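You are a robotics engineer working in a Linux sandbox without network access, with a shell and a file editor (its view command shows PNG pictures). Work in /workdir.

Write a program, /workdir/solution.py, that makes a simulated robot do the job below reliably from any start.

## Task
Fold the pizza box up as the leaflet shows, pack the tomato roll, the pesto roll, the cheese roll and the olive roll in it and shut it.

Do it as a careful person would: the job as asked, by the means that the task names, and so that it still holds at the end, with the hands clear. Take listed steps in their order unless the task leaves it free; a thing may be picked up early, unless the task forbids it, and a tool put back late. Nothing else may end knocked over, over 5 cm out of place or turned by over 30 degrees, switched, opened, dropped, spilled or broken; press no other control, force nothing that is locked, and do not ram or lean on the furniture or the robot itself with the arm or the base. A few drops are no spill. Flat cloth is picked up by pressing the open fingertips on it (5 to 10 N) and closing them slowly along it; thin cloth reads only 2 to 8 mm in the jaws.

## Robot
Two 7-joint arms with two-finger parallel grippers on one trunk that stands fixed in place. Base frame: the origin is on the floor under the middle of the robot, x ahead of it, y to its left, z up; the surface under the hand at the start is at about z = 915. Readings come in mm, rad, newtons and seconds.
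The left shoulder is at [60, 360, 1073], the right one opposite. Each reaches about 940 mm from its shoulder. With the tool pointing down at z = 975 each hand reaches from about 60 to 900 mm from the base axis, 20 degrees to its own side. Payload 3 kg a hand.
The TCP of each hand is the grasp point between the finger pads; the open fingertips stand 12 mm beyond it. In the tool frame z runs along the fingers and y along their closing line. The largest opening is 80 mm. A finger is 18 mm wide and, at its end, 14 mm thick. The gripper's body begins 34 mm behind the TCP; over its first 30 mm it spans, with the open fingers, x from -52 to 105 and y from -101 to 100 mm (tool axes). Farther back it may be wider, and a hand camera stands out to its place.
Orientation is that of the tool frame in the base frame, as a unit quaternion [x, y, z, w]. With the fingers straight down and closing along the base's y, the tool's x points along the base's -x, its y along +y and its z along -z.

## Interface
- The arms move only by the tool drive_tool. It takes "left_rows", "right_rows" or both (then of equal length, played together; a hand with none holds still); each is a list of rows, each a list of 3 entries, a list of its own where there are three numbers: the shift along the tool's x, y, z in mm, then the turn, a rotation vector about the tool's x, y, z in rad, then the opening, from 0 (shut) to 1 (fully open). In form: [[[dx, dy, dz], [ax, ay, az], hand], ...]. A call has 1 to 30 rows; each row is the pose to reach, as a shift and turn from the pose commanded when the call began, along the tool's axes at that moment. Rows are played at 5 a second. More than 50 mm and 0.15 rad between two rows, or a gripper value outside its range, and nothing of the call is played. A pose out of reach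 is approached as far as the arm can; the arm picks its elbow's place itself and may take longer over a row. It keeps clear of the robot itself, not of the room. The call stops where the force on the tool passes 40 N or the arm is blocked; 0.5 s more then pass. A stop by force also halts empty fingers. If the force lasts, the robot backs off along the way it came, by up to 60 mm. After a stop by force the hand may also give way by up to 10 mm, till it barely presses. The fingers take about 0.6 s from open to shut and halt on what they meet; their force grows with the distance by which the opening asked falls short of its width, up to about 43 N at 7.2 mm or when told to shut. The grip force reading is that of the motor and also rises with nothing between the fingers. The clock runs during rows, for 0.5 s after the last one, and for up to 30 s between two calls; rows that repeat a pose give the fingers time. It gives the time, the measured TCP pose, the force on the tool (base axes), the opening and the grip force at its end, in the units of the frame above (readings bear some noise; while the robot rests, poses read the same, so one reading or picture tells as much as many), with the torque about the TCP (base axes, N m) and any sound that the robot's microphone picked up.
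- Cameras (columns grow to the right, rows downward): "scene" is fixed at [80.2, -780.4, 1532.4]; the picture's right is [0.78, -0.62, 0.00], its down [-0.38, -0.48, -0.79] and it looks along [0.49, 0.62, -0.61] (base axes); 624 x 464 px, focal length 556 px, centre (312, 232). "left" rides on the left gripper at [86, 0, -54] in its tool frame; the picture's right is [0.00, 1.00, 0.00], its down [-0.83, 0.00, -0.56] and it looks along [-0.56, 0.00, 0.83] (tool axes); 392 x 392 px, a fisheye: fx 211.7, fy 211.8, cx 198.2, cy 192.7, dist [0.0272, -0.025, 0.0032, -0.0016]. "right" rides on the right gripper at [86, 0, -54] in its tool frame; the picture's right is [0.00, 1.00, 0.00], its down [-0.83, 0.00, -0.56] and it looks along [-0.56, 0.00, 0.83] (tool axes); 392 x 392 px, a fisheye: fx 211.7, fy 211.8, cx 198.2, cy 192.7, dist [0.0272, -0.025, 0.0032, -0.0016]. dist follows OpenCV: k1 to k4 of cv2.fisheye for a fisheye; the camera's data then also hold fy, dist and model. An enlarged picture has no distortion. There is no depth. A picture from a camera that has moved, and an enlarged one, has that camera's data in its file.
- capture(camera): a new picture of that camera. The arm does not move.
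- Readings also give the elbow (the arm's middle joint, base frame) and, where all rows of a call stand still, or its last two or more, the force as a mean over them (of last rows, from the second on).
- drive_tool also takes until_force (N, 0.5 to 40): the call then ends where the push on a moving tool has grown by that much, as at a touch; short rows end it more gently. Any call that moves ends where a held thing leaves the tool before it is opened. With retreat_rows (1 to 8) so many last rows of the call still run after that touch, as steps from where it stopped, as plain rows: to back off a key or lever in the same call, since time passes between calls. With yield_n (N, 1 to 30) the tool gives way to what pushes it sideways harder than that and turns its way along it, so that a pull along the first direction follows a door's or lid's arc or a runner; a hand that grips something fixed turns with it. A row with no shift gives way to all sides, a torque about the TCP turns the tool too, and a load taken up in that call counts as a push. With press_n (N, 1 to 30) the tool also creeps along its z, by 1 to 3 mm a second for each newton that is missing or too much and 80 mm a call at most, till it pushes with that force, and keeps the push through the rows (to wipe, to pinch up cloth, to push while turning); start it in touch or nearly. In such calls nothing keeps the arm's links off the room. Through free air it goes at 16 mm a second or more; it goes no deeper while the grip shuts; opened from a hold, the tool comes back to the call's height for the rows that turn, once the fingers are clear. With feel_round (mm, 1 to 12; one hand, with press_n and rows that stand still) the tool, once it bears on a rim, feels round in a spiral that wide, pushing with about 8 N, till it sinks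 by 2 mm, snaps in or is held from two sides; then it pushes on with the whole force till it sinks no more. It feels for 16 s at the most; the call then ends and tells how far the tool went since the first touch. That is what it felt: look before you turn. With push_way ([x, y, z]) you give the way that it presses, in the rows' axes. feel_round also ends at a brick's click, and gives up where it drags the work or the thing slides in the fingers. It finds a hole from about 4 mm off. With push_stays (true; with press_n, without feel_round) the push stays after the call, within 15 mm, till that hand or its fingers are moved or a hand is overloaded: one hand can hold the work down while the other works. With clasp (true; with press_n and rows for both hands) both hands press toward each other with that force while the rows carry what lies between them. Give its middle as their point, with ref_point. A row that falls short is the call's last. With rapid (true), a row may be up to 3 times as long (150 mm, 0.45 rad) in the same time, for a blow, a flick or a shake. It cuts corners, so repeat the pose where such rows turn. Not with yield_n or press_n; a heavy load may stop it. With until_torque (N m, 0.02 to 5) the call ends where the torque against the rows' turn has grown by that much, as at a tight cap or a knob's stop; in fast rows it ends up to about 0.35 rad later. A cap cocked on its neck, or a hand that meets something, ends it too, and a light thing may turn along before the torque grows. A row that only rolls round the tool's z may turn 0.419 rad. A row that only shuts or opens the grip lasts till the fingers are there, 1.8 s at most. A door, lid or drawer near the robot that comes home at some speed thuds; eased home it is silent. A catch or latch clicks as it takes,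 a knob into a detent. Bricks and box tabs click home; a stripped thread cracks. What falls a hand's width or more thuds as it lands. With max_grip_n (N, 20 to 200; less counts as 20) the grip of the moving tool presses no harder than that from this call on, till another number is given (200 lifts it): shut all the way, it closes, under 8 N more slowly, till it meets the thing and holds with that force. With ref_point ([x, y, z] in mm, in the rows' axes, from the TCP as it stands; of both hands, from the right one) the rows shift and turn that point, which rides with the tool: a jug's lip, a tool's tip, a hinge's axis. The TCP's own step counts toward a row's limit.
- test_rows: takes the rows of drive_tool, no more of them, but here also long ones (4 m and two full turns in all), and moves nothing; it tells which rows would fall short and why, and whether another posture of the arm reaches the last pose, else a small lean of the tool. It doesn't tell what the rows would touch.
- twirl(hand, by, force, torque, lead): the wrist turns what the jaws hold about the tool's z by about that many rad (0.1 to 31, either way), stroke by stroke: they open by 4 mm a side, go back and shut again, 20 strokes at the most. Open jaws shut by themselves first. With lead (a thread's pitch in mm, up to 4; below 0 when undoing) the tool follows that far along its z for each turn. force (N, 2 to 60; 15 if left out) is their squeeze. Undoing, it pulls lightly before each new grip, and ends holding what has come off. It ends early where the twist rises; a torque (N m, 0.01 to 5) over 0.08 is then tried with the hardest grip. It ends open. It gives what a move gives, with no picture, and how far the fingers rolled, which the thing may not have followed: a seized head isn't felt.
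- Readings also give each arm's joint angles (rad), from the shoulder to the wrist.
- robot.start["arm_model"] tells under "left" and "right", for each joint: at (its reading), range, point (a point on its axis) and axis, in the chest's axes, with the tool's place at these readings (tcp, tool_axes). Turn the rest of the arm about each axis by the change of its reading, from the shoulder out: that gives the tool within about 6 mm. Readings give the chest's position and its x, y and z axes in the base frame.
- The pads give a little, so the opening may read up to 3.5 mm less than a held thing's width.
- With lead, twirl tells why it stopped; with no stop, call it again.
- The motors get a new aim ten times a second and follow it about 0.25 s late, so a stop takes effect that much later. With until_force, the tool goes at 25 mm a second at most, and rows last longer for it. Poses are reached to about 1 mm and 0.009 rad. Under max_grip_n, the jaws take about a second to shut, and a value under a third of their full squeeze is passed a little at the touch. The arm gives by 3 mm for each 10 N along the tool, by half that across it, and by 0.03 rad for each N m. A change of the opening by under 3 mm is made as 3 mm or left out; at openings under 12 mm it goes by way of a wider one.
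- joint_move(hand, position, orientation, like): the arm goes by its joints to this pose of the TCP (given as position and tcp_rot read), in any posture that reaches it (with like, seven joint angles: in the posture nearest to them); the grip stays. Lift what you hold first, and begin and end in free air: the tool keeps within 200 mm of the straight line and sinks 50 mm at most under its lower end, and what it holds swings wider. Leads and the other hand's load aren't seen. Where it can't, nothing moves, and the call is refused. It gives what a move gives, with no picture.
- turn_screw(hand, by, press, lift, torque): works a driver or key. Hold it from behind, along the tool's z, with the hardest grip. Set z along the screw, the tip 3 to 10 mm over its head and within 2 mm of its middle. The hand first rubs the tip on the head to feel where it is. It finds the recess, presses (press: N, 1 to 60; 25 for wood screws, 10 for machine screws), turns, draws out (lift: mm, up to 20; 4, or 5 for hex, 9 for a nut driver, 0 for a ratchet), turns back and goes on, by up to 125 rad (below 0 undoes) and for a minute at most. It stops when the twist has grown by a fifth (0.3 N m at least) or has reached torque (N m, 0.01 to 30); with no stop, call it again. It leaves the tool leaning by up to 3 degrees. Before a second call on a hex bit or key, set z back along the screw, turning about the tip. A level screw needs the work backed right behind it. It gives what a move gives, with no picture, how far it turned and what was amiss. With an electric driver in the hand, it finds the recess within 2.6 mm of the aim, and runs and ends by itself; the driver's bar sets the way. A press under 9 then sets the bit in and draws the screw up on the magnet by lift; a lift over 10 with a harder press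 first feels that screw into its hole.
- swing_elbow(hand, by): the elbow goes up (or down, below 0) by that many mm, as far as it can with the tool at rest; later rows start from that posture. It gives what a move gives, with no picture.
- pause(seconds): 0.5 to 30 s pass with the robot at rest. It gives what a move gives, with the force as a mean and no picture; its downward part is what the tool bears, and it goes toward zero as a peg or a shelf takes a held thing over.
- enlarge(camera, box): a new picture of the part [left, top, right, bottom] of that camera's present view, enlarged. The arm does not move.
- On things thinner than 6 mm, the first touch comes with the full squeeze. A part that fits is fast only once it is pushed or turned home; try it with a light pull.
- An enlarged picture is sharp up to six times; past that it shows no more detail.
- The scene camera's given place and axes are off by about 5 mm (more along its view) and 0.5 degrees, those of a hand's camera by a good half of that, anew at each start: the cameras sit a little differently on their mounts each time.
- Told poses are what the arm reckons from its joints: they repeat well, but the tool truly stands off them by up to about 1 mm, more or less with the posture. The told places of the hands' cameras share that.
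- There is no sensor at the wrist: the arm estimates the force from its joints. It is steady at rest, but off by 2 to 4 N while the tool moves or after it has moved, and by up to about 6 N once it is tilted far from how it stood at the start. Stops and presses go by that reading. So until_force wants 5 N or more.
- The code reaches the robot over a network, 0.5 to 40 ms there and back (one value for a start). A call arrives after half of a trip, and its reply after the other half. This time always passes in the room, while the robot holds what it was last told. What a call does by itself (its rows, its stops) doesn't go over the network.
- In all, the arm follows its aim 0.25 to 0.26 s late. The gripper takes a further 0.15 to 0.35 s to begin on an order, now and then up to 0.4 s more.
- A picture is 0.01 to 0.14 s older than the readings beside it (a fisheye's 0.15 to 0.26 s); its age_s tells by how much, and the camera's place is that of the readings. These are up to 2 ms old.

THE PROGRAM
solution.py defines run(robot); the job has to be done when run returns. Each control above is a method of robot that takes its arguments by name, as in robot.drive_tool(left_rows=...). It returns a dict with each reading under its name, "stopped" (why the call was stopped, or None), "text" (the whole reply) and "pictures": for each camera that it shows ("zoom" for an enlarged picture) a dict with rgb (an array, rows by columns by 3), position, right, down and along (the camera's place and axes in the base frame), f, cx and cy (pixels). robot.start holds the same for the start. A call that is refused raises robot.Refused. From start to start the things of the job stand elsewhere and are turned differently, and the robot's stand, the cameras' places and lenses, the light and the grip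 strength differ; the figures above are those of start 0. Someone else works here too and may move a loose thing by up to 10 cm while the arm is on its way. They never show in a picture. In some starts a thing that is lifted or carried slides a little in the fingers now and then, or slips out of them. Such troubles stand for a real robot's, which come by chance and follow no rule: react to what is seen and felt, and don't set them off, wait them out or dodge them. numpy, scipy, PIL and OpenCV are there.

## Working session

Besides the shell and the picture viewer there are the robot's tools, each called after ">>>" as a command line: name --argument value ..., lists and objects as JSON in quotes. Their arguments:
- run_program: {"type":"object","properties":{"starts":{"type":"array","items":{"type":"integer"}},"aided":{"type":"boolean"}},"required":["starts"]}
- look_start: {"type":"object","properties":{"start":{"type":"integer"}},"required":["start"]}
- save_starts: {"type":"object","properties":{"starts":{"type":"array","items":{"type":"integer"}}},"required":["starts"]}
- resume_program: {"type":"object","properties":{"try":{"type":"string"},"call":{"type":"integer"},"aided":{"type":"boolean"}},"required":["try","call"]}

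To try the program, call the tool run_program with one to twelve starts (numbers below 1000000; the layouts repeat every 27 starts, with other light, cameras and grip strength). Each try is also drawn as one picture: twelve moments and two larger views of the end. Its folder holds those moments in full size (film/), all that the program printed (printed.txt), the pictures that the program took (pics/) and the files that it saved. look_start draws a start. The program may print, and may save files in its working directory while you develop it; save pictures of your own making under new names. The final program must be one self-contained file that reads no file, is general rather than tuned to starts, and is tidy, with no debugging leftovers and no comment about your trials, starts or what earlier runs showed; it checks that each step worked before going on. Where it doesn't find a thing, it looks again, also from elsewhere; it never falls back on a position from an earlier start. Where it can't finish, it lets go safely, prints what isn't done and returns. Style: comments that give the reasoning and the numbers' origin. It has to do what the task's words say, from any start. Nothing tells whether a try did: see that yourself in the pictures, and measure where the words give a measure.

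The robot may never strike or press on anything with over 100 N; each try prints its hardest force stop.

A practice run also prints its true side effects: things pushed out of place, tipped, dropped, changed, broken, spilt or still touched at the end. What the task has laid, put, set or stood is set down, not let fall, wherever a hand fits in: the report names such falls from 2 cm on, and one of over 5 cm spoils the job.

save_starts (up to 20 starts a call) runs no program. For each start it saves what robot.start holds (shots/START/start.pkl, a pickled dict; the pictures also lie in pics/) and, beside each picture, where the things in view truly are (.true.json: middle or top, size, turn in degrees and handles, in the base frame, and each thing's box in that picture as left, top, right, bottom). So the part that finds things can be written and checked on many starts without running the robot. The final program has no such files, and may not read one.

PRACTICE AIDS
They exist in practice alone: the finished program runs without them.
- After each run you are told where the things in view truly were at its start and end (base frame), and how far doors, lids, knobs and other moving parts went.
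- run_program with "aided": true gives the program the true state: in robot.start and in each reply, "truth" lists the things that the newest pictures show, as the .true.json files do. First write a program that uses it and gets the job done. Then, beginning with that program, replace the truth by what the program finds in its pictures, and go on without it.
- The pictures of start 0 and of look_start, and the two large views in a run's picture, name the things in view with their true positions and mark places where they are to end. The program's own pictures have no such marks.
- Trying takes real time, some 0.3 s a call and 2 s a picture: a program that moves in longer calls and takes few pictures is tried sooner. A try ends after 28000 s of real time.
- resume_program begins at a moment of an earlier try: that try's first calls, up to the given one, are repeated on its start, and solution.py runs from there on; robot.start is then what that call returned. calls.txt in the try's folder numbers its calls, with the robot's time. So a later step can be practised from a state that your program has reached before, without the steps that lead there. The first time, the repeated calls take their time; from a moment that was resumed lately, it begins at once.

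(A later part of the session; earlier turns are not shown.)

>>> run_program --starts '[573264,267193,698897,85701,128443,948488,166812,647332,102905,898164,380170,66620]'

```text
start 573264: the program ran to its end; ended at 744 s after 405 calls; force stops 0; side effects: none; picture: runs/095_start573264/film.png
truly, at the start (base frame, mm): pizza box middle [628.0, -219.0, 916.0], turned 174.0 degrees; tomato roll middle [637.0, 67.0, 929.0], turned -88.0 degrees; pizza box inside top [627.0, -221.0, 918.0], turned 174.0 degrees; pesto roll middle [634.0, 151.0, 929.0], turned -18.0 degrees; cheese roll middle [553.0, 64.0, 929.0], turned 52.0 degrees; olive roll middle [550.0, 148.0, 929.0], turned 122.0 degrees; toaster cancel button middle [730.0, 170.0, 953.0], slid to -0.0 (shut 0.0, open 2.0); toaster lever middle [836.0, 140.0, 1041.0], slid to -0.0 (shut 0.0, open 76.0); toaster browning dial middle [727.0, 110.0, 953.0], turned to 100.0 degrees (shut 0.0, open 250.0); kitchen scale tare button middle [726.0, 277.0, 934.0], slid to -0.0 (shut 0.0, open 2.0); small baking tin middle [593.0, 107.0, 920.0], turned -88.0 degrees; toaster middle [867.0, 140.0, 1010.0], turned -90.0 degrees; pizza box back wall middle [615.0, -334.0, 916.0], turned to -0.0 degrees (shut 90.0, open 0.0); pizza box left side middle [738.0, -232.0, 916.0], turned to 0.0 degrees (shut 90.0, open 0.0); pizza box right side middle [518.0, -207.0, 916.0], turned to 0.0 degrees (shut 90.0, open 0.0); kitchen scale middle [810.0, 335.0, 924.0], turned -88.0 degrees
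truly, at the end (base frame, mm): pizza box middle [528.0, -163.0, 916.0], turned 180.0 degrees; pizza box inside top [528.0, -164.0, 918.0], turned 180.0 degrees; olive roll middle [497.0, -129.0, 928.0], turned 166.0 degrees; pizza box wall top middle [528.0, -74.0, 965.0], turned to 87.7 degrees (shut 90.0, open 0.0); pizza box front wall middle [528.0, -71.0, 941.0], turned to 89.4 degrees (shut 90.0, open 0.0); pizza box inner wall middle [528.0, -78.0, 941.0], turned to 91.5 degrees (shut 90.0, open 0.0); pizza box lid middle [528.0, -170.0, 963.0], turned to 93.5 degrees (shut 90.0, open 0.0); small baking tin middle [593.0, 107.0, 920.0], turned -88.0 degrees; pizza box right lid wing middle [446.0, -167.0, 944.0], turned to 90.6 degrees (shut 90.0, open 0.0); pizza box right side middle [441.0, -163.0, 941.0], turned to 89.3 degrees (shut 90.0, open 0.0); pizza box back wall middle [528.0, -255.0, 941.0], turned to 87.4 degrees (shut 90.0, open 0.0); pizza box left side middle [614.0, -163.0, 941.0], turned to 89.4 degrees (shut 90.0, open 0.0); toaster browning dial middle [727.0, 110.0, 953.0], turned to 100.0 degrees (shut 0.0, open 250.0); toaster cancel button middle [730.0, 170.0, 953.0], slid to -0.0 (shut 0.0, open 2.0); toaster lever middle [836.0, 140.0, 1041.0], slid to -0.0 (shut 0.0, open 76.0); toaster middle [867.0, 140.0, 1010.0], turned -90.0 degrees
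truly, parts that move: toaster cancel button slides from 0 (shut) to 2 (open) mm: -0 at the start, -0 to -0 on the way, -0 at the end; toaster lever slides from 0 (shut) to 76 (open) mm: -0 at the start, -0 to -0 on the way, -0 at the end; toaster browning dial turns from 0 (shut) to 250 (open) degrees: 100 at the start, 100 to 100 on the way, 100 at the end; kitchen scale tare button slides from 0 (shut) to 2 (open) mm: -0 at the start, -0 to -0 on the way, -0 at the end; pizza box back wall turns from 90 (shut) to 0 (open) degrees: -0 at the start, -5.1 to 90.5 on the way, 87.4 at the end; pizza box left side turns from 90 (shut) to 0 (open) degrees: 0 at the start, 0 to 134.7 on the way, 89.4 at the end; pizza box right side turns from 90 (shut) to 0 (open) degrees: 0 at the start, 0 to 100.3 on the way, 89.3 at the end; pizza box left back ear turns from 90 (shut) to 0 (open) degrees: 0 at the start, -0.5 to 153.3 on the way, 89.5 at the end
pack the tomato roll: the roll is no longer where it was
The box is folded, packed and shut.

start 267193: the program ran to its end; ended at 733 s after 395 calls; force stops 0; side effects: none; picture: runs/095_start267193/film.png
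truly, at the start (base frame, mm): pizza box middle [725.0, -241.0, 916.0], turned -167.0 degrees; tomato roll middle [766.0, 122.0, 929.0], turned -95.0 degrees; pizza box inside top [725.0, -242.0, 918.0], turned -167.0 degrees; pesto roll middle [774.0, 206.0, 929.0], turned -25.0 degrees; cheese roll middle [682.0, 130.0, 929.0], turned 45.0 degrees; olive roll middle [690.0, 213.0, 929.0], turned 115.0 degrees; pizza box right front ear middle [591.0, -152.0, 916.0], turned to -0.0 degrees (shut 90.0, open 0.0); pizza box right side middle [617.0, -266.0, 916.0], turned to 0.0 degrees (shut 90.0, open 0.0); pizza box front wall middle [699.0, -128.0, 916.0], turned to -0.0 degrees (shut 90.0, open 0.0); pizza box wall top middle [692.0, -101.0, 916.0], turned to -0.0 degrees (shut 90.0, open 0.0); small baking tin middle [728.0, 168.0, 920.0], turned -95.0 degrees; pizza box inner wall middle [686.0, -75.0, 916.0], turned to 0.0 degrees (shut 90.0, open 0.0); pizza box right back ear middle [644.0, -378.0, 916.0], turned to 0.0 degrees (shut 90.0, open 0.0); pizza box back wall middle [751.0, -353.0, 916.0], turned to -0.0 degrees (shut 90.0, open 0.0); toaster browning dial middle [877.0, 110.0, 953.0], turned to 100.0 degrees (shut 0.0, open 250.0); pizza box left front ear middle [806.0, -101.0, 916.0], turned to -0.0 degrees (shut 90.0, open 0.0)
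truly, at the end (base frame, mm): pizza box middle [689.0, -75.0, 916.0], turned 179.0 degrees; pizza box inside top [689.0, -77.0, 918.0], turned 179.0 degrees; olive roll middle [722.0, -114.0, 928.0], turned 160.0 degrees; pizza box wall top middle [691.0, 13.0, 965.0], turned to 88.2 degrees (shut 90.0, open 0.0); pizza box front wall middle [691.0, 16.0, 941.0], turned to 89.4 degrees (shut 90.0, open 0.0); pizza box inner wall middle [690.0, 9.0, 941.0], turned to 90.9 degrees (shut 90.0, open 0.0); small baking tin middle [728.0, 168.0, 920.0], turned -95.0 degrees; pizza box lid middle [689.0, -82.0, 962.0], turned to 94.0 degrees (shut 90.0, open 0.0); pizza box right lid wing middle [607.0, -78.0, 944.0], turned to 90.3 degrees (shut 90.0, open 0.0); pizza box right side middle [602.0, -74.0, 941.0], turned to 89.4 degrees (shut 90.0, open 0.0); pizza box back wall middle [687.0, -168.0, 941.0], turned to 87.5 degrees (shut 90.0, open 0.0); pizza box left side middle [775.0, -77.0, 941.0], turned to 89.5 degrees (shut 90.0, open 0.0); toaster browning dial middle [877.0, 110.0, 953.0], turned to 100.0 degrees (shut 0.0, open 250.0); toaster lever middle [986.0, 140.0, 1041.0], slid to -0.0 (shut 0.0, open 76.0); kitchen scale tare button middle [876.0, 277.0, 934.0], slid to -0.0 (shut 0.0, open 2.0); toaster middle [1017.0, 140.0, 1010.0], turned -90.0 degrees
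truly, parts that move: pizza box right front ear turns from 90 (shut) to 0 (open) degrees: -0 at the start, -0 to 126.6 on the way, 89.6 at the end; pizza box right side turns from 90 (shut) to 0 (open) degrees: 0 at the start, -0.2 to 100.6 on the way, 89.4 at the end; pizza box front wall turns from 90 (shut) to 0 (open) degrees: -0 at the start, -0 to 90.6 on the way, 89.4 at the end; pizza box wall top turns from 90 (shut) to 0 (open) degrees: -0 at the start, -0.1 to 97.9 on the way, 88.2 at the end; pizza box inner wall turns from 90 (shut) to 0 (open) degrees: 0 at the start, -0.2 to 107.7 on the way, 90.9 at the end; pizza box right back ear turns from 90 (shut) to 0 (open) degrees: 0 at the start, 0 to 151.2 on the way, 89.5 at the end; pizza box back wall turns from 90 (shut) to 0 (open) degrees: -0 at the start, -2.7 to 90.5 on the way, 87.5 at the end; toaster browning dial turns from 0 (shut) to 250 (open) degrees: 100 at the start, 100 to 100 on the way, 100 at the end
The box is folded, packed and shut.

start 698897: the program ran to its end; ended at 742 s after 397 calls; force stops 1, the hardest at 40 N; side effects: none; picture: runs/095_start698897/film.png
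truly, at the start (base frame, mm): pizza box middle [720.0, -190.0, 916.0], turned 178.0 degrees; tomato roll middle [769.0, 129.0, 929.0], turned -89.0 degrees; pizza box inside top [720.0, -191.0, 918.0], turned 178.0 degrees; pesto roll middle [767.0, 213.0, 929.0], turned -19.0 degrees; cheese roll middle [685.0, 127.0, 929.0], turned 51.0 degrees; olive roll middle [683.0, 211.0, 929.0], turned 121.0 degrees; pizza box right side middle [609.0, -185.0, 916.0], turned to 0.0 degrees (shut 90.0, open 0.0); pizza box right front ear middle [614.0, -68.0, 916.0], turned to -0.0 degrees (shut 90.0, open 0.0); pizza box right back ear middle [605.0, -300.0, 916.0], turned to 0.0 degrees (shut 90.0, open 0.0); small baking tin middle [726.0, 170.0, 920.0], turned -89.0 degrees; pizza box front wall middle [725.0, -74.0, 916.0], turned to -0.0 degrees (shut 90.0, open 0.0); pizza box back wall middle [715.0, -305.0, 916.0], turned to -0.0 degrees (shut 90.0, open 0.0); pizza box wall top middle [726.0, -47.0, 916.0], turned to -0.0 degrees (shut 90.0, open 0.0); pizza box right lid wing middle [610.0, -415.0, 916.0], turned to 0.0 degrees (shut 90.0, open 0.0); pizza box inner wall middle [727.0, -20.0, 916.0], turned to 0.0 degrees (shut 90.0, open 0.0); pizza box lid middle [711.0, -416.0, 916.0], turned to 0.0 degrees (shut 90.0, open 0.0)
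truly, at the end (base frame, mm): pizza box middle [691.0, -73.0, 916.0], turned 178.0 degrees; pizza box inside top [691.0, -75.0, 918.0], turned 178.0 degrees; olive roll middle [663.0, -38.0, 928.0], turned 165.0 degrees; pizza box wall top middle [694.0, 15.0, 965.0], turned to 86.5 degrees (shut 90.0, open 0.0); pizza box front wall middle [694.0, 19.0, 941.0], turned to 89.4 degrees (shut 90.0, open 0.0); pizza box inner wall middle [694.0, 11.0, 941.0], turned to 92.6 degrees (shut 90.0, open 0.0); small baking tin middle [726.0, 170.0, 920.0], turned -89.0 degrees; pizza box lid middle [691.0, -80.0, 964.0], turned to 93.2 degrees (shut 90.0, open 0.0); pizza box right lid wing middle [608.0, -75.0, 945.0], turned to 88.8 degrees (shut 90.0, open 0.0); pizza box right side middle [604.0, -71.0, 941.0], turned to 89.3 degrees (shut 90.0, open 0.0); pizza box back wall middle [688.0, -166.0, 941.0], turned to 87.4 degrees (shut 90.0, open 0.0); pizza box left side middle [778.0, -76.0, 941.0], turned to 89.3 degrees (shut 90.0, open 0.0); toaster browning dial middle [877.0, 160.0, 953.0], turned to 100.0 degrees (shut 0.0, open 250.0); toaster lever middle [986.0, 190.0, 1041.0], slid to -0.0 (shut 0.0, open 76.0); kitchen scale tare button middle [876.0, 327.0, 934.0], slid to -0.0 (shut 0.0, open 2.0); toaster middle [1017.0, 190.0, 1010.0], turned -90.0 degrees
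truly, parts that move: pizza box right side turns from 90 (shut) to 0 (open) degrees: 0 at the start, 0 to 99.9 on the way, 89.3 at the end; pizza box right front ear turns from 90 (shut) to 0 (open) degrees: -0 at the start, -0 to 120.8 on the way, 89.6 at the end; pizza box right back ear turns from 90 (shut) to 0 (open) degrees: 0 at the start, 0 to 152 on the way, 89.5 at the end; pizza box front wall turns from 90 (shut) to 0 (open) degrees: -0 at the start, -0 to 90.6 on the way, 89.4 at the end; pizza box back wall turns from 90 (shut) to 0 (open) degrees: -0 at the start, -2.7 to 90.5 on the way, 87.4 at the end; pizza box wall top turns from 90 (shut) to 0 (open) degrees: -0 at the start, -0.1 to 98 on the way, 86.5 at the end; pizza box right lid wing turns from 90 (shut) to 0 (open) degrees: 0 at the start, 0 to 154.8 on the way, 88.8 at the end; pizza box inner wall turns from 90 (shut) to 0 (open) degrees: 0 at the start, -0.2 to 108.9 on the way, 92.6 at the end
fold in the far wing: stopped in row 9 (right hand): the force on the tool passed its limit at 40 N (the readings are from after the stop); the commanded pose is now the 
The box is folded, packed and shut.

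start 85701: the program ran to its end; ended at 754 s after 406 calls; force stops 0; side effects: none; picture: runs/095_start85701/film.png
truly, at the start (base frame, mm): pizza box middle [621.0, -218.0, 916.0], turned -170.0 degrees; tomato roll middle [484.0, 189.0, 929.0], turned 70.0 degrees; pizza box inside top [621.0, -220.0, 918.0], turned -170.0 degrees; pesto roll middle [455.0, 110.0, 929.0], turned 140.0 degrees; cheese roll middle [563.0, 160.0, 929.0], turned -150.0 degrees; olive roll middle [534.0, 81.0, 929.0], turned -80.0 degrees; pizza box right side middle [512.0, -238.0, 916.0], turned to 0.0 degrees (shut 90.0, open 0.0); pizza box right front ear middle [491.0, -122.0, 916.0], turned to -0.0 degrees (shut 90.0, open 0.0); pizza box front wall middle [600.0, -104.0, 916.0], turned to -0.0 degrees (shut 90.0, open 0.0); pizza box wall top middle [596.0, -78.0, 916.0], turned to -0.0 degrees (shut 90.0, open 0.0); pizza box inner wall middle [591.0, -51.0, 916.0], turned to 0.0 degrees (shut 90.0, open 0.0); toaster lever middle [786.0, 90.0, 1041.0], slid to -0.0 (shut 0.0, open 76.0); pizza box right back ear middle [533.0, -351.0, 916.0], turned to 0.0 degrees (shut 90.0, open 0.0); kitchen scale tare button middle [676.0, 227.0, 934.0], slid to -0.0 (shut 0.0, open 2.0); small baking tin middle [509.0, 135.0, 920.0], turned 70.0 degrees; pizza box back wall middle [641.0, -332.0, 916.0], turned to -0.0 degrees (shut 90.0, open 0.0)
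truly, at the end (base frame, mm): pizza box middle [489.0, -202.0, 916.0], turned -179.0 degrees; pizza box inside top [489.0, -203.0, 918.0], turned -179.0 degrees; olive roll middle [456.0, -163.0, 928.0], turned -36.0 degrees; pizza box wall top middle [487.0, -113.0, 965.0], turned to 86.9 degrees (shut 90.0, open 0.0); pizza box front wall middle [487.0, -110.0, 941.0], turned to 89.4 degrees (shut 90.0, open 0.0); pizza box inner wall middle [487.0, -117.0, 941.0], turned to 92.3 degrees (shut 90.0, open 0.0); pizza box lid middle [489.0, -209.0, 963.0], turned to 93.6 degrees (shut 90.0, open 0.0); pizza box right lid wing middle [406.0, -207.0, 944.0], turned to 89.2 degrees (shut 90.0, open 0.0); pizza box right side middle [402.0, -203.0, 941.0], turned to 89.4 degrees (shut 90.0, open 0.0); pizza box back wall middle [490.0, -294.0, 941.0], turned to 87.4 degrees (shut 90.0, open 0.0); pizza box left lid wing middle [571.0, -205.0, 944.0], turned to 89.9 degrees (shut 90.0, open 0.0); pizza box left side middle [575.0, -200.0, 941.0], turned to 89.4 degrees (shut 90.0, open 0.0); small baking tin middle [509.0, 135.0, 920.0], turned 70.0 degrees; toaster browning dial middle [677.0, 60.0, 953.0], turned to 100.0 degrees (shut 0.0, open 250.0); toaster cancel button middle [680.0, 120.0, 953.0], slid to -0.0 (shut 0.0, open 2.0); toaster lever middle [786.0, 90.0, 1041.0], slid to -0.0 (shut 0.0, open 76.0)
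truly, parts that move: pizza box right side turns from 90 (shut) to 0 (open) degrees: 0 at the start, -0.2 to 100.9 on the way, 89.4 at the end; pizza box right front ear turns from 90 (shut) to 0 (open) degrees: -0 at the start, -0 to 122.6 on the way, 89.6 at the end; pizza box front wall turns from 90 (shut) to 0 (open) degrees: -0 at the start, -0.1 to 90.7 on the way, 89.4 at the end; pizza box wall top turns from 90 (shut) to 0 (open) degrees: -0 at the start, -0 to 98 on the way, 86.9 at the end; pizza box inner wall turns from 90 (shut) to 0 (open) degrees: 0 at the start, 0 to 106.6 on the way, 92.3 at the end; toaster lever slides from 0 (shut) to 76 (open) mm: -0 at the start, -0 to -0 on the way, -0 at the end; pizza box right back ear turns from 90 (shut) to 0 (open) degrees: 0 at the start, 0 to 154.1 on the way, 89.6 at the end; kitchen scale tare button slides from 0 (shut) to 2 (open) mm: -0 at the start, -0 to -0 on the way, -0 at the end
The box is folded, packed and shut.

start 128443: the program ran to its end; ended at 714 s after 377 calls; force stops 0; side effects: none; picture: runs/095_start128443/film.png
truly, at the start (base frame, mm): pizza box middle [625.0, -111.0, 916.0], turned -178.0 degrees; tomato roll middle [627.0, 179.0, 929.0], turned -91.0 degrees; pizza box inside top [625.0, -113.0, 918.0], turned -178.0 degrees; pesto roll middle [628.0, 263.0, 929.0], turned -21.0 degrees; cheese roll middle [543.0, 180.0, 929.0], turned 49.0 degrees; olive roll middle [544.0, 264.0, 929.0], turned 119.0 degrees; pizza box back wall middle [628.0, -227.0, 916.0], turned to -0.0 degrees (shut 90.0, open 0.0); pizza box right back ear middle [518.0, -230.0, 916.0], turned to 0.0 degrees (shut 90.0, open 0.0); small baking tin middle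 [585.0, 222.0, 920.0], turned -91.0 degrees; pizza box right side middle [514.0, -114.0, 916.0], turned to 0.0 degrees (shut 90.0, open 0.0); kitchen scale tare button middle [726.0, 327.0, 934.0], slid to -0.0 (shut 0.0, open 2.0); pizza box lid middle [632.0, -337.0, 916.0], turned to 0.0 degrees (shut 90.0, open 0.0); pizza box right lid wing middle [531.0, -343.0, 916.0], turned to 0.0 degrees (shut 90.0, open 0.0); pizza box left back ear middle [739.0, -222.0, 916.0], turned to 0.0 degrees (shut 90.0, open 0.0); pizza box left side middle [735.0, -107.0, 916.0], turned to 0.0 degrees (shut 90.0, open 0.0); pizza box left lid wing middle [733.0, -337.0, 916.0], turned to 0.0 degrees (shut 90.0, open 0.0)
truly, at the end (base frame, mm): pizza box middle [530.0, -100.0, 916.0], turned -178.0 degrees; olive roll middle [495.0, -65.0, 928.0], turned 164.0 degrees; pizza box wall top middle [527.0, -11.0, 965.0], turned to 87.3 degrees (shut 90.0, open 0.0); pizza box front wall middle [527.0, -8.0, 941.0], turned to 89.4 degrees (shut 90.0, open 0.0); pizza box inner wall middle [527.0, -15.0, 941.0], turned to 91.8 degrees (shut 90.0, open 0.0); pizza box lid middle [530.0, -107.0, 964.0], turned to 93.1 degrees (shut 90.0, open 0.0); pizza box right lid wing middle [449.0, -107.0, 945.0], turned to 90.9 degrees (shut 90.0, open 0.0); pizza box right side middle [443.0, -103.0, 941.0], turned to 89.3 degrees (shut 90.0, open 0.0); pizza box back wall middle [533.0, -192.0, 941.0], turned to 87.4 degrees (shut 90.0, open 0.0); pizza box left side middle [617.0, -97.0, 941.0], turned to 89.3 degrees (shut 90.0, open 0.0); small baking tin middle [585.0, 222.0, 920.0], turned -91.0 degrees; toaster browning dial middle [727.0, 160.0, 953.0], turned to 100.0 degrees (shut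 0.0, open 250.0); toaster cancel button middle [730.0, 220.0, 953.0], slid to -0.0 (shut 0.0, open 2.0); toaster lever middle [836.0, 190.0, 1041.0], slid to -0.0 (shut 0.0, open 76.0); kitchen scale tare button middle [726.0, 327.0, 934.0], slid to -0.0 (shut 0.0, open 2.0); toaster middle [867.0, 190.0, 1010.0], turned -90.0 degrees
truly, parts that move: pizza box back wall turns from 90 (shut) to 0 (open) degrees: -0 at the start, -6.1 to 90.5 on the way, 87.4 at the end; pizza box right back ear turns from 90 (shut) to 0 (open) degrees: 0 at the start, 0 to 152.3 on the way, 89.5 at the end; pizza box right side turns from 90 (shut) to 0 (open) degrees: 0 at the start, -0.1 to 100.3 on the way, 89.3 at the end; kitchen scale tare button slides from 0 (shut) to 2 (open) mm: -0 at the start, -0 to -0 on the way, -0 at the end; pizza box lid turns from 90 (shut) to 0 (open) degrees: 0 at the start, -3.4 to 93.1 on the way, 93.1 at the end; pizza box right lid wing turns from 90 (shut) to 0 (open) degrees: 0 at the start, 0 to 158.7 on the way, 90.9 at the end; pizza box left back ear turns from 90 (shut) to 0 (open) degrees: 0 at the start, -3.7 to 152 on the way, 89.5 at the end; pizza box left side turns from 90 (shut) to 0 (open) degrees: 0 at the start, 0 to 137.1 on the way, 89.3 at the end
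The box is folded, packed and shut.

start 948488: the program ran to its end; ended at 709 s after 376 calls; force stops 0; side effects: none; picture: runs/095_start948488/film.png
truly, at the start (base frame, mm): pizza box middle [701.0, -186.0, 916.0], turned 176.0 degrees; tomato roll middle [639.0, 230.0, 929.0], turned 90.0 degrees; pizza box inside top [700.0, -188.0, 918.0], turned 176.0 degrees; pesto roll middle [640.0, 146.0, 929.0], turned 160.0 degrees; cheese roll middle [723.0, 230.0, 929.0], turned -130.0 degrees; olive roll middle [724.0, 146.0, 929.0], turned -60.0 degrees; pizza box right side middle [590.0, -179.0, 916.0], turned to 0.0 degrees (shut 90.0, open 0.0); small baking tin middle [681.0, 188.0, 920.0], turned 90.0 degrees; pizza box right front ear middle [598.0, -62.0, 916.0], turned to -0.0 degrees (shut 90.0, open 0.0); pizza box right back ear middle [583.0, -294.0, 916.0], turned to 0.0 degrees (shut 90.0, open 0.0); pizza box front wall middle [708.0, -71.0, 916.0], turned to -0.0 degrees (shut 90.0, open 0.0); pizza box back wall middle [693.0, -302.0, 916.0], turned to -0.0 degrees (shut 90.0, open 0.0); pizza box wall top middle [710.0, -43.0, 916.0], turned to -0.0 degrees (shut 90.0, open 0.0); pizza box right lid wing middle [585.0, -409.0, 916.0], turned to 0.0 degrees (shut 90.0, open 0.0); pizza box inner wall middle [711.0, -16.0, 916.0], turned to 0.0 degrees (shut 90.0, open 0.0); pizza box lid middle [686.0, -412.0, 916.0], turned to 0.0 degrees (shut 90.0, open 0.0)
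truly, at the end (base frame, mm): pizza box middle [640.0, -121.0, 916.0], turned 179.0 degrees; pizza box inside top [640.0, -122.0, 918.0], turned 179.0 degrees; olive roll middle [673.0, -157.0, 928.0], turned -16.0 degrees; pizza box wall top middle [641.0, -32.0, 965.0], turned to 86.9 degrees (shut 90.0, open 0.0); pizza box front wall middle [641.0, -29.0, 941.0], turned to 89.4 degrees (shut 90.0, open 0.0); pizza box inner wall middle [641.0, -36.0, 941.0], turned to 92.2 degrees (shut 90.0, open 0.0); pizza box lid middle [640.0, -128.0, 963.0], turned to 93.7 degrees (shut 90.0, open 0.0); pizza box right lid wing middle [558.0, -124.0, 944.0], turned to 90.6 degrees (shut 90.0, open 0.0); pizza box right side middle [553.0, -120.0, 941.0], turned to 89.4 degrees (shut 90.0, open 0.0); pizza box back wall middle [639.0, -213.0, 941.0], turned to 87.4 degrees (shut 90.0, open 0.0); small baking tin middle [681.0, 188.0, 920.0], turned 90.0 degrees; pizza box left side middle [727.0, -122.0, 941.0], turned to 89.4 degrees (shut 90.0, open 0.0); toaster browning dial middle [827.0, 60.0, 953.0], turned to 100.0 degrees (shut 0.0, open 250.0); toaster cancel button middle [830.0, 120.0, 953.0], slid to -0.0 (shut 0.0, open 2.0); toaster lever middle [936.0, 90.0, 1041.0], slid to -0.0 (shut 0.0, open 76.0); kitchen scale tare button middle [826.0, 227.0, 934.0], slid to -0.0 (shut 0.0, open 2.0)
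truly, parts that move: pizza box right side turns from 90 (shut) to 0 (open) degrees: 0 at the start, -0.1 to 101.1 on the way, 89.4 at the end; pizza box right front ear turns from 90 (shut) to 0 (open) degrees: -0 at the start, -0 to 121.4 on the way, 89.6 at the end; pizza box right back ear turns from 90 (shut) to 0 (open) degrees: 0 at the start, 0 to 150.9 on the way, 89.5 at the end; pizza box front wall turns from 90 (shut) to 0 (open) degrees: -0 at the start, -0 to 90.6 on the way, 89.4 at the end; pizza box back wall turns from 90 (shut) to 0 (open) degrees: -0 at the start, -4.7 to 90.5 on the way, 87.4 at the end; pizza box wall top turns from 90 (shut) to 0 (open) degrees: -0 at the start, -0.1 to 98 on the way, 86.9 at the end; pizza box right lid wing turns from 90 (shut) to 0 (open) degrees: 0 at the start, 0 to 158 on the way, 90.6 at the end; pizza box inner wall turns from 90 (shut) to 0 (open) degrees: 0 at the start, -0.1 to 111.4 on the way, 92.2 at the end
The box is folded, packed and shut.

start 166812: the program ran to its end; ended at 744 s after 406 calls; force stops 1, the hardest at 40 N; side effects: none; picture: runs/095_start166812/film.png
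truly, at the start (base frame, mm): pizza box middle [534.0, -223.0, 916.0], turned 176.0 degrees; tomato roll middle [368.0, 130.0, 929.0], turned -180.0 degrees; pizza box inside top [534.0, -224.0, 918.0], turned 176.0 degrees; pesto roll middle [452.0, 131.0, 929.0], turned -110.0 degrees; cheese roll middle [368.0, 214.0, 929.0], turned -40.0 degrees; olive roll middle [452.0, 215.0, 929.0], turned 30.0 degrees; toaster lever middle [686.0, 90.0, 1041.0], slid to -0.0 (shut 0.0, open 76.0); kitchen scale tare button middle [576.0, 227.0, 934.0], slid to -0.0 (shut 0.0, open 2.0); pizza box right side middle [423.0, -214.0, 916.0], turned to 0.0 degrees (shut 90.0, open 0.0); toaster middle [717.0, 90.0, 1010.0], turned -90.0 degrees; kettle lid middle [711.0, 529.0, 1130.0], turned to -0.0 degrees (shut 0.0, open 82.0); kitchen scale middle [660.0, 285.0, 924.0], turned -88.0 degrees; pizza box front wall middle [542.0, -107.0, 916.0], turned to -0.0 degrees (shut 90.0, open 0.0); pizza box back wall middle [525.0, -338.0, 916.0], turned to -0.0 degrees (shut 90.0, open 0.0); pizza box left side middle [644.0, -231.0, 916.0], turned to 0.0 degrees (shut 90.0, open 0.0); pizza box right back ear middle [415.0, -329.0, 916.0], turned to 0.0 degrees (shut 90.0, open 0.0)
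truly, at the end (base frame, mm): pizza box inside top [390.0, -218.0, 918.0], turned -180.0 degrees; olive roll middle [357.0, -183.0, 928.0], turned 75.0 degrees; pizza box wall top middle [389.0, -128.0, 965.0], turned to 86.5 degrees (shut 90.0, open 0.0); pizza box front wall middle [389.0, -125.0, 941.0], turned to 89.4 degrees (shut 90.0, open 0.0); pizza box inner wall middle [389.0, -132.0, 941.0], turned to 92.7 degrees (shut 90.0, open 0.0); pizza box lid middle [390.0, -224.0, 963.0], turned to 93.4 degrees (shut 90.0, open 0.0); pizza box right lid wing middle [307.0, -221.0, 944.0], turned to 89.1 degrees (shut 90.0, open 0.0); pizza box right side middle [303.0, -217.0, 941.0], turned to 89.3 degrees (shut 90.0, open 0.0); pizza box back wall middle [390.0, -309.0, 941.0], turned to 87.4 degrees (shut 90.0, open 0.0); pizza box left side middle [476.0, -216.0, 941.0], turned to 89.3 degrees (shut 90.0, open 0.0); toaster browning dial middle [577.0, 60.0, 953.0], turned to 100.0 degrees (shut 0.0, open 250.0); small baking tin middle [410.0, 172.0, 920.0], turned -180.0 degrees; toaster cancel button middle [580.0, 120.0, 953.0], slid to -0.0 (shut 0.0, open 2.0); toaster lever middle [686.0, 90.0, 1041.0], slid to -0.0 (shut 0.0, open 76.0); toaster middle [717.0, 90.0, 1010.0], turned -90.0 degrees; kitchen scale tare button middle [576.0, 227.0, 934.0], slid to -0.0 (shut 0.0, open 2.0)
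truly, parts that move: toaster lever slides from 0 (shut) to 76 (open) mm: -0 at the start, -0 to -0 on the way, -0 at the end; kitchen scale tare button slides from 0 (shut) to 2 (open) mm: -0 at the start, -0 to -0 on the way, -0 at the end; pizza box right side turns from 90 (shut) to 0 (open) degrees: 0 at the start, -0.2 to 101.1 on the way, 89.3 at the end; kettle lid turns from 0 (shut) to 82 (open) degrees: -0 at the start, -0 to -0 on the way, -0 at the end; pizza box front wall turns from 90 (shut) to 0 (open) degrees: -0 at the start, -0 to 90.6 on the way, 89.4 at the end; pizza box back wall turns from 90 (shut) to 0 (open) degrees: -0 at the start, -2.7 to 90.5 on the way, 87.4 at the end; pizza box left side turns from 90 (shut) to 0 (open) degrees: 0 at the start, 0 to 136.6 on the way, 89.3 at the end; pizza box right back ear turns from 90 (shut) to 0 (open) degrees: 0 at the start, 0 to 151.1 on the way, 89.5 at the end
fold in the far wing: stopped in row 5 (right hand): the force on the tool passed its limit at 40 N (the readings are from after the stop); the commanded pose is now the 
The box is folded, packed and shut.

start 647332: the program ran to its end; ended at 724 s after 388 calls; force stops 0; side effects: none; picture: runs/095_start647332/film.png
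truly, at the start (base frame, mm): pizza box middle [715.0, -87.0, 916.0], turned 150.0 degrees; tomato roll middle [666.0, 263.0, 929.0], turned 92.0 degrees; pizza box inside top [714.0, -88.0, 918.0], turned 150.0 degrees; pesto roll middle [670.0, 179.0, 929.0], turned 162.0 degrees; cheese roll middle [750.0, 267.0, 929.0], turned -128.0 degrees; olive roll middle [754.0, 183.0, 929.0], turned -58.0 degrees; small baking tin middle [710.0, 223.0, 920.0], turned 92.0 degrees; pizza box right back ear middle [562.0, -132.0, 916.0], turned to 0.0 degrees (shut 90.0, open 0.0); pizza box right side middle [618.0, -32.0, 916.0], turned to 0.0 degrees (shut 90.0, open 0.0); pizza box right lid wing middle [514.0, -237.0, 916.0], turned to 0.0 degrees (shut 90.0, open 0.0); pizza box back wall middle [658.0, -187.0, 916.0], turned to -0.0 degrees (shut 90.0, open 0.0); pizza box lid middle [603.0, -284.0, 916.0], turned to 0.0 degrees (shut 90.0, open 0.0); pizza box right front ear middle [676.0, 70.0, 916.0], turned to -0.0 degrees (shut 90.0, open 0.0); toaster browning dial middle [827.0, 210.0, 953.0], turned to 100.0 degrees (shut 0.0, open 250.0); pizza box lid flap middle [551.0, -376.0, 916.0], turned to 0.0 degrees (shut 90.0, open 0.0); pizza box front wall middle [772.0, 14.0, 916.0], turned to -0.0 degrees (shut 90.0, open 0.0)
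truly, at the end (base frame, mm): pizza box middle [626.0, -68.0, 916.0], turned -180.0 degrees; pizza box inside top [626.0, -70.0, 918.0], turned -180.0 degrees; olive roll middle [597.0, -32.0, 928.0], turned -14.0 degrees; pizza box wall top middle [625.0, 20.0, 965.0], turned to 86.9 degrees (shut 90.0, open 0.0); pizza box front wall middle [625.0, 23.0, 941.0], turned to 89.4 degrees (shut 90.0, open 0.0); pizza box inner wall middle [625.0, 16.0, 941.0], turned to 92.2 degrees (shut 90.0, open 0.0); pizza box lid middle [626.0, -75.0, 963.0], turned to 93.4 degrees (shut 90.0, open 0.0); pizza box right lid wing middle [544.0, -73.0, 944.0], turned to 90.9 degrees (shut 90.0, open 0.0); pizza box right side middle [539.0, -69.0, 941.0], turned to 89.3 degrees (shut 90.0, open 0.0); pizza box back wall middle [627.0, -161.0, 941.0], turned to 87.4 degrees (shut 90.0, open 0.0); small baking tin middle [710.0, 223.0, 920.0], turned 92.0 degrees; pizza box left side middle [713.0, -68.0, 941.0], turned to 89.4 degrees (shut 90.0, open 0.0); toaster browning dial middle [827.0, 210.0, 953.0], turned to 100.0 degrees (shut 0.0, open 250.0); toaster lever middle [936.0, 240.0, 1041.0], slid to -0.0 (shut 0.0, open 76.0); toaster middle [967.0, 240.0, 1010.0], turned -90.0 degrees; kitchen scale tare button middle [826.0, 377.0, 934.0], slid to -0.0 (shut 0.0, open 2.0)
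truly, parts that move: pizza box right back ear turns from 90 (shut) to 0 (open) degrees: 0 at the start, 0 to 152.5 on the way, 89.6 at the end; pizza box right side turns from 90 (shut) to 0 (open) degrees: 0 at the start, -0.3 to 100.7 on the way, 89.3 at the end; pizza box right lid wing turns from 90 (shut) to 0 (open) degrees: 0 at the start, 0 to 159.3 on the way, 90.9 at the end; pizza box back wall turns from 90 (shut) to 0 (open) degrees: -0 at the start, -5.4 to 90.5 on the way, 87.4 at the end; pizza box lid turns from 90 (shut) to 0 (open) degrees: 0 at the start, -3.5 to 93.4 on the way, 93.4 at the end; pizza box right front ear turns from 90 (shut) to 0 (open) degrees: -0 at the start, -0 to 127.4 on the way, 89.6 at the end; toaster browning dial turns from 0 (shut) to 250 (open) degrees: 100 at the start, 100 to 100 on the way, 100 at the end; pizza box lid flap turns from 90 (shut) to 0 (open) degrees: 0 at the start, 0 to 102.1 on the way, 86.2 at the end
The box is folded, packed and shut.

start 102905: the program ran to its end; ended at 725 s after 398 calls; force stops 0; side effects: none; picture: runs/095_start102905/film.png
truly, at the start (base frame, mm): pizza box middle [728.0, -338.0, 916.0], turned -165.0 degrees; tomato roll middle [745.0, -30.0, 929.0], turned -95.0 degrees; pizza box inside top [729.0, -340.0, 918.0], turned -165.0 degrees; pesto roll middle [752.0, 54.0, 929.0], turned -25.0 degrees; cheese roll middle [661.0, -23.0, 929.0], turned 45.0 degrees; olive roll middle [668.0, 61.0, 929.0], turned 115.0 degrees; pizza box right side middle [621.0, -367.0, 916.0], turned to 0.0 degrees (shut 90.0, open 0.0); pizza box right front ear middle [591.0, -253.0, 916.0], turned to -0.0 degrees (shut 90.0, open 0.0); pizza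 box right back ear middle [652.0, -478.0, 916.0], turned to 0.0 degrees (shut 90.0, open 0.0); small baking tin middle [706.0, 16.0, 920.0], turned -95.0 degrees; pizza box front wall middle [698.0, -226.0, 916.0], turned to -0.0 degrees (shut 90.0, open 0.0); pizza box back wall middle [758.0, -450.0, 916.0], turned to -0.0 degrees (shut 90.0, open 0.0); pizza box right lid wing middle [691.0, -586.0, 916.0], turned to 0.0 degrees (shut 90.0, open 0.0); pizza box wall top middle [691.0, -200.0, 916.0], turned to -0.0 degrees (shut 90.0, open 0.0); pizza box inner wall middle [684.0, -174.0, 916.0], turned to 0.0 degrees (shut 90.0, open 0.0); kitchen scale tare button middle [876.0, 177.0, 934.0], slid to -0.0 (shut 0.0, open 2.0)
truly, at the end (base frame, mm): pizza box middle [689.0, -221.0, 916.0], turned 179.0 degrees; tomato roll middle [658.0, -260.0, 928.0], turned -143.0 degrees; pizza box inside top [689.0, -223.0, 918.0], turned 179.0 degrees; pesto roll middle [658.0, -188.0, 928.0], turned 20.0 degrees; cheese roll middle [723.0, -258.0, 928.0], turned 89.0 degrees; olive roll middle [725.0, -193.0, 928.0], turned 71.0 degrees; pizza box wall top middle [690.0, -133.0, 965.0], turned to 86.9 degrees (shut 90.0, open 0.0); pizza box front wall middle [690.0, -129.0, 941.0], turned to 89.4 degrees (shut 90.0, open 0.0); pizza box inner wall middle [690.0, -136.0, 941.0], turned to 92.2 degrees (shut 90.0, open 0.0); small baking tin middle [706.0, 16.0, 920.0], turned -95.0 degrees; pizza box lid middle [689.0, -228.0, 962.0], turned to 94.1 degrees (shut 90.0, open 0.0); pizza box right side middle [602.0, -220.0, 941.0], turned to 89.5 degrees (shut 90.0, open 0.0); pizza box right lid wing middle [606.0, -225.0, 943.0], turned to 89.6 degrees (shut 90.0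, open 0.0); pizza box right back ear middle [628.0, -309.0, 941.0], turned to 89.6 degrees (shut 90.0, open 0.0); pizza box back wall middle [688.0, -314.0, 941.0], turned to 87.5 degrees (shut 90.0, open 0.0); pizza box left back ear middle [747.0, -310.0, 941.0], turned to 89.5 degrees (shut 90.0, open 0.0)
truly, parts that move: pizza box right side turns from 90 (shut) to 0 (open) degrees: 0 at the start, -0.1 to 100.9 on the way, 89.5 at the end; pizza box right front ear turns from 90 (shut) to 0 (open) degrees: -0 at the start, -0 to 123.4 on the way, 89.6 at the end; pizza box right back ear turns from 90 (shut) to 0 (open) degrees: 0 at the start, 0 to 153.5 on the way, 89.6 at the end; pizza box front wall turns from 90 (shut) to 0 (open) degrees: -0 at the start, -0 to 90.7 on the way, 89.4 at the end; pizza box back wall turns from 90 (shut) to 0 (open) degrees: -0 at the start, -6 to 90.5 on the way, 87.5 at the end; pizza box right lid wing turns from 90 (shut) to 0 (open) degrees: 0 at the start, 0 to 156.6 on the way, 89.6 at the end; pizza box wall top turns from 90 (shut) to 0 (open) degrees: -0 at the start, -0.1 to 97.8 on the way, 86.9 at the end; pizza box inner wall turns from 90 (shut) to 0 (open) degrees: 0 at the start, 0 to 107.3 on the way, 92.2 at the end
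The box is folded, packed and shut.

start 898164: the program ran to its end; ended at 735 s after 384 calls; force stops 0; side effects: none; picture: runs/095_start898164/film.png
truly, at the start (base frame, mm): pizza box middle [701.0, -257.0, 916.0], turned 153.0 degrees; tomato roll middle [700.0, 117.0, 929.0], turned 12.0 degrees; pizza box inside top [700.0, -259.0, 918.0], turned 153.0 degrees; pesto roll middle [618.0, 99.0, 929.0], turned 82.0 degrees; cheese roll middle [718.0, 35.0, 929.0], turned 152.0 degrees; olive roll middle [635.0, 17.0, 929.0], turned -138.0 degrees; small baking tin middle [668.0, 67.0, 920.0], turned 12.0 degrees; pizza box right back ear middle [551.0, -310.0, 916.0], turned to 0.0 degrees (shut 90.0, open 0.0); kitchen scale tare button middle [826.0, 177.0, 934.0], slid to -0.0 (shut 0.0, open 2.0); pizza box right lid wing middle [508.0, -417.0, 916.0], turned to 0.0 degrees (shut 90.0, open 0.0); toaster browning dial middle [827.0, 10.0, 953.0], turned to 100.0 degrees (shut 0.0, open 250.0); pizza box right side middle [602.0, -207.0, 916.0], turned to 0.0 degrees (shut 90.0, open 0.0); pizza box back wall middle [649.0, -361.0, 916.0], turned to -0.0 degrees (shut 90.0, open 0.0); pizza box right front ear middle [655.0, -103.0, 916.0], turned to -0.0 degrees (shut 90.0, open 0.0); pizza box lid middle [599.0, -459.0, 916.0], turned to -0.0 degrees (shut 90.0, open 0.0); toaster lever middle [936.0, 40.0, 1041.0], slid to -0.0 (shut 0.0, open 76.0)
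truly, at the end (base frame, mm): pizza box middle [641.0, -191.0, 916.0], turned 179.0 degrees; tomato roll middle [609.0, -223.0, 928.0], turned -35.0 degrees; pizza box inside top [641.0, -193.0, 918.0], turned 179.0 degrees; pesto roll middle [677.0, -157.0, 928.0], turned 35.0 degrees; cheese roll middle [611.0, -156.0, 928.0], turned -164.0 degrees; olive roll middle [674.0, -226.0, 928.0], turned -93.0 degrees; pizza box wall top middle [643.0, -102.0, 965.0], turned to 86.8 degrees (shut 90.0, open 0.0); pizza box front wall middle [643.0, -99.0, 941.0], turned to 89.4 degrees (shut 90.0, open 0.0); pizza box inner wall middle [643.0, -106.0, 941.0], turned to 92.3 degrees (shut 90.0, open 0.0); pizza box lid middle [641.0, -198.0, 962.0], turned to 94.0 degrees (shut 90.0, open 0.0); small baking tin middle [668.0, 67.0, 920.0], turned 12.0 degrees; pizza box right side middle [554.0, -189.0, 941.0], turned to 89.4 degrees (shut 90.0, open 0.0); pizza box right lid wing middle [559.0, -194.0, 943.0], turned to 89.0 degrees (shut 90.0, open 0.0); pizza box right back ear middle [579.0, -278.0, 941.0], turned to 89.6 degrees (shut 90.0, open 0.0); pizza box back wall middle [639.0, -284.0, 941.0], turned to 87.5 degrees (shut 90.0, open 0.0); pizza box left back ear middle [699.0, -281.0, 941.0], turned to 89.6 degrees (shut 90.0, open 0.0)
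truly, parts that move: pizza box right back ear turns from 90 (shut) to 0 (open) degrees: 0 at the start, 0 to 151.7 on the way, 89.6 at the end; kitchen scale tare button slides from 0 (shut) to 2 (open) mm: -0 at the start, -0 to -0 on the way, -0 at the end; pizza box right lid wing turns from 90 (shut) to 0 (open) degrees: 0 at the start, -0.1 to 155.7 on the way, 89 at the end; toaster browning dial turns from 0 (shut) to 250 (open) degrees: 100 at the start, 100 to 100 on the way, 100 at the end; pizza box right side turns from 90 (shut) to 0 (open) degrees: 0 at the start, 0 to 100.1 on the way, 89.4 at the end; pizza box back wall turns from 90 (shut) to 0 (open) degrees: -0 at the start, -2.7 to 90.5 on the way, 87.5 at the end; pizza box right front ear turns from 90 (shut) to 0 (open) degrees: -0 at the start, -0 to 122.4 on the way, 89.6 at the end; pizza box lid turns from 90 (shut) to 0 (open) degrees: -0 at the start, -3.4 to 94 on the way, 94 at the end
The box is folded, packed and shut.

start 380170: the program ran to its end; ended at 724 s after 380 calls; force stops 0; side effects: none; picture: runs/095_start380170/film.png
truly, at the start (base frame, mm): pizza box middle [630.0, -208.0, 916.0], turned 163.0 degrees; tomato roll middle [615.0, 119.0, 929.0], turned -173.0 degrees; pizza box inside top [630.0, -209.0, 918.0], turned 163.0 degrees; pesto roll middle [698.0, 128.0, 929.0], turned -103.0 degrees; cheese roll middle [605.0, 202.0, 929.0], turned -33.0 degrees; olive roll middle [689.0, 212.0, 929.0], turned 37.0 degrees; pizza box right side middle [524.0, -176.0, 916.0], turned to 0.0 degrees (shut 90.0, open 0.0); pizza box right back ear middle [491.0, -287.0, 916.0], turned to 0.0 degrees (shut 90.0, open 0.0); small baking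 tin middle [652.0, 165.0, 920.0], turned -173.0 degrees; pizza box back wall middle [597.0, -319.0, 916.0], turned to -0.0 degrees (shut 90.0, open 0.0); pizza box right front ear middle [558.0, -64.0, 916.0], turned to -0.0 degrees (shut 90.0, open 0.0); toaster browning dial middle [777.0, 160.0, 953.0], turned to 100.0 degrees (shut 0.0, open 250.0); toaster lever middle [886.0, 190.0, 1041.0], slid to -0.0 (shut 0.0, open 76.0); pizza box front wall middle [663.0, -97.0, 916.0], turned to -0.0 degrees (shut 90.0, open 0.0); pizza box right lid wing middle [468.0, -399.0, 916.0], turned to 0.0 degrees (shut 90.0, open 0.0); pizza box wall top middle [671.0, -71.0, 916.0], turned to -0.0 degrees (shut 90.0, open 0.0)
truly, at the end (base frame, mm): pizza box inside top [566.0, -112.0, 918.0], turned 180.0 degrees; olive roll middle [535.0, -77.0, 928.0], turned 80.0 degrees; pizza box wall top middle [567.0, -22.0, 965.0], turned to 87.4 degrees (shut 90.0, open 0.0); pizza box front wall middle [567.0, -18.0, 941.0], turned to 89.4 degrees (shut 90.0, open 0.0); pizza box inner wall middle [566.0, -25.0, 941.0], turned to 91.7 degrees (shut 90.0, open 0.0); pizza box lid middle [566.0, -117.0, 963.0], turned to 93.6 degrees (shut 90.0, open 0.0); small baking tin middle [652.0, 165.0, 920.0], turned -173.0 degrees; pizza box right lid wing middle [484.0, -114.0, 944.0], turned to 91.4 degrees (shut 90.0, open 0.0); pizza box right side middle [479.0, -110.0, 941.0], turned to 89.4 degrees (shut 90.0, open 0.0); pizza box back wall middle [565.0, -203.0, 941.0], turned to 87.4 degrees (shut 90.0, open 0.0); pizza box left side middle [653.0, -111.0, 941.0], turned to 89.4 degrees (shut 90.0, open 0.0); toaster browning dial middle [777.0, 160.0, 953.0], turned to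 100.0 degrees (shut 0.0, open 250.0); toaster cancel button middle [780.0, 220.0, 953.0], slid to -0.0 (shut 0.0, open 2.0); toaster lever middle [886.0, 190.0, 1041.0], slid to -0.0 (shut 0.0, open 76.0); kitchen scale tare button middle [776.0, 327.0, 934.0], slid to -0.0 (shut 0.0, open 2.0); toaster middle [917.0, 190.0, 1010.0], turned -90.0 degrees
truly, parts that move: pizza box right side turns from 90 (shut) to 0 (open) degrees: 0 at the start, 0 to 101 on the way, 89.4 at the end; pizza box right back ear turns from 90 (shut) to 0 (open) degrees: 0 at the start, 0 to 152.2 on the way, 89.6 at the end; pizza box back wall turns from 90 (shut) to 0 (open) degrees: -0 at the start, -2.6 to 90.5 on the way, 87.4 at the end; pizza box right front ear turns from 90 (shut) to 0 (open) degrees: -0 at the start, -0 to 122.8 on the way, 89.6 at the end; toaster browning dial turns from 0 (shut) to 250 (open) degrees: 100 at the start, 100 to 100 on the way, 100 at the end; toaster lever slides from 0 (shut) to 76 (open) mm: -0 at the start, -0 to -0 on the way, -0 at the end; pizza box front wall turns from 90 (shut) to 0 (open) degrees: -0 at the start, -0.1 to 90.6 on the way, 89.4 at the end; pizza box right lid wing turns from 90 (shut) to 0 (open) degrees: 0 at the start, -0.1 to 159.2 on the way, 91.4 at the end
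The box is folded, packed and shut.

start 66620: the program ran to its end; ended at 747 s after 400 calls; force stops 0; side effects: none; picture: runs/095_start66620/film.png
truly, at the start (base frame, mm): pizza box middle [604.0, -180.0, 916.0], turned -166.0 degrees; tomato roll middle [585.0, 199.0, 929.0], turned -109.0 degrees; pizza box inside top [605.0, -182.0, 918.0], turned -166.0 degrees; pesto roll middle [613.0, 279.0, 929.0], turned -39.0 degrees; cheese roll middle [506.0, 227.0, 929.0], turned 31.0 degrees; olive roll middle [533.0, 306.0, 929.0], turned 101.0 degrees; pizza box left side middle [712.0, -154.0, 916.0], turned to 0.0 degrees (shut 90.0, open 0.0); small baking tin middle [559.0, 253.0, 920.0], turned -109.0 degrees; pizza box left back ear middle [739.0, -266.0, 916.0], turned to 0.0 degrees (shut 90.0, open 0.0); pizza box back wall middle [632.0, -293.0, 916.0], turned to -0.0 degrees (shut 90.0, open 0.0); pizza box front wall middle [577.0, -68.0, 916.0], turned to -0.0 degrees (shut 90.0, open 0.0); pizza box left front ear middle [684.0, -40.0, 916.0], turned to -0.0 degrees (shut 90.0, open 0.0); pizza box leaflet middle [912.0, -176.0, 1048.0], turned -76.0 degrees; pizza box right side middle [497.0, -207.0, 916.0], turned to 0.0 degrees (shut 90.0, open 0.0); pizza box wall top middle [571.0, -41.0, 916.0], turned to -0.0 degrees (shut 90.0, open 0.0); pizza box inner wall middle [564.0, -15.0, 916.0], turned to 0.0 degrees (shut 90.0, open 0.0)
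truly, at the end (base frame, mm): pizza box middle [529.0, -113.0, 916.0], turned -180.0 degrees; pizza box inside top [529.0, -114.0, 918.0], turned -180.0 degrees; olive roll middle [498.0, -80.0, 928.0], turned 145.0 degrees; pizza box wall top middle [528.0, -24.0, 965.0], turned to 87.5 degrees (shut 90.0, open 0.0); pizza box front wall middle [528.0, -21.0, 941.0], turned to 89.4 degrees (shut 90.0, open 0.0); pizza box inner wall middle [528.0, -28.0, 941.0], turned to 91.6 degrees (shut 90.0, open 0.0); pizza box lid middle [529.0, -120.0, 963.0], turned to 93.3 degrees (shut 90.0, open 0.0); pizza box right lid wing middle [447.0, -117.0, 945.0], turned to 91.1 degrees (shut 90.0, open 0.0); pizza box right side middle [442.0, -113.0, 941.0], turned to 89.3 degrees (shut 90.0, open 0.0); pizza box back wall middle [530.0, -205.0, 941.0], turned to 87.4 degrees (shut 90.0, open 0.0); pizza box left side middle [616.0, -112.0, 941.0], turned to 89.3 degrees (shut 90.0, open 0.0); toaster browning dial middle [727.0, 160.0, 953.0], turned to 100.0 degrees (shut 0.0, open 250.0); small baking tin middle [559.0, 253.0, 920.0], turned -109.0 degrees; toaster lever middle [836.0, 190.0, 1041.0], slid to -0.0 (shut 0.0, open 76.0); toaster middle [867.0, 190.0, 1010.0], turned -90.0 degrees; kitchen scale tare button middle [726.0, 327.0, 934.0], slid to -0.0 (shut 0.0, open 2.0)
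truly, parts that move: pizza box left side turns from 90 (shut) to 0 (open) degrees: 0 at the start, 0 to 135.2 on the way, 89.3 at the end; pizza box left back ear turns from 90 (shut) to 0 (open) degrees: 0 at the start, -1.2 to 151.1 on the way, 89.5 at the end; pizza box back wall turns from 90 (shut) to 0 (open) degrees: -0 at the start, -6.4 to 90.5 on the way, 87.4 at the end; pizza box front wall turns from 90 (shut) to 0 (open) degrees: -0 at the start, -0.1 to 90.6 on the way, 89.4 at the end; pizza box left front ear turns from 90 (shut) to 0 (open) degrees: -0 at the start, -1.2 to 127.3 on the way, 89.6 at the end; pizza box right side turns from 90 (shut) to 0 (open) degrees: 0 at the start, -0.2 to 100.2 on the way, 89.3 at the end; pizza box wall top turns from 90 (shut) to 0 (open) degrees: -0 at the start, -0.1 to 98.1 on the way, 87.5 at the end; pizza box inner wall turns from 90 (shut) to 0 (open) degrees: 0 at the start, -0.2 to 107.7 on the way, 91.6 at the end
The box is folded, packed and shut.
```

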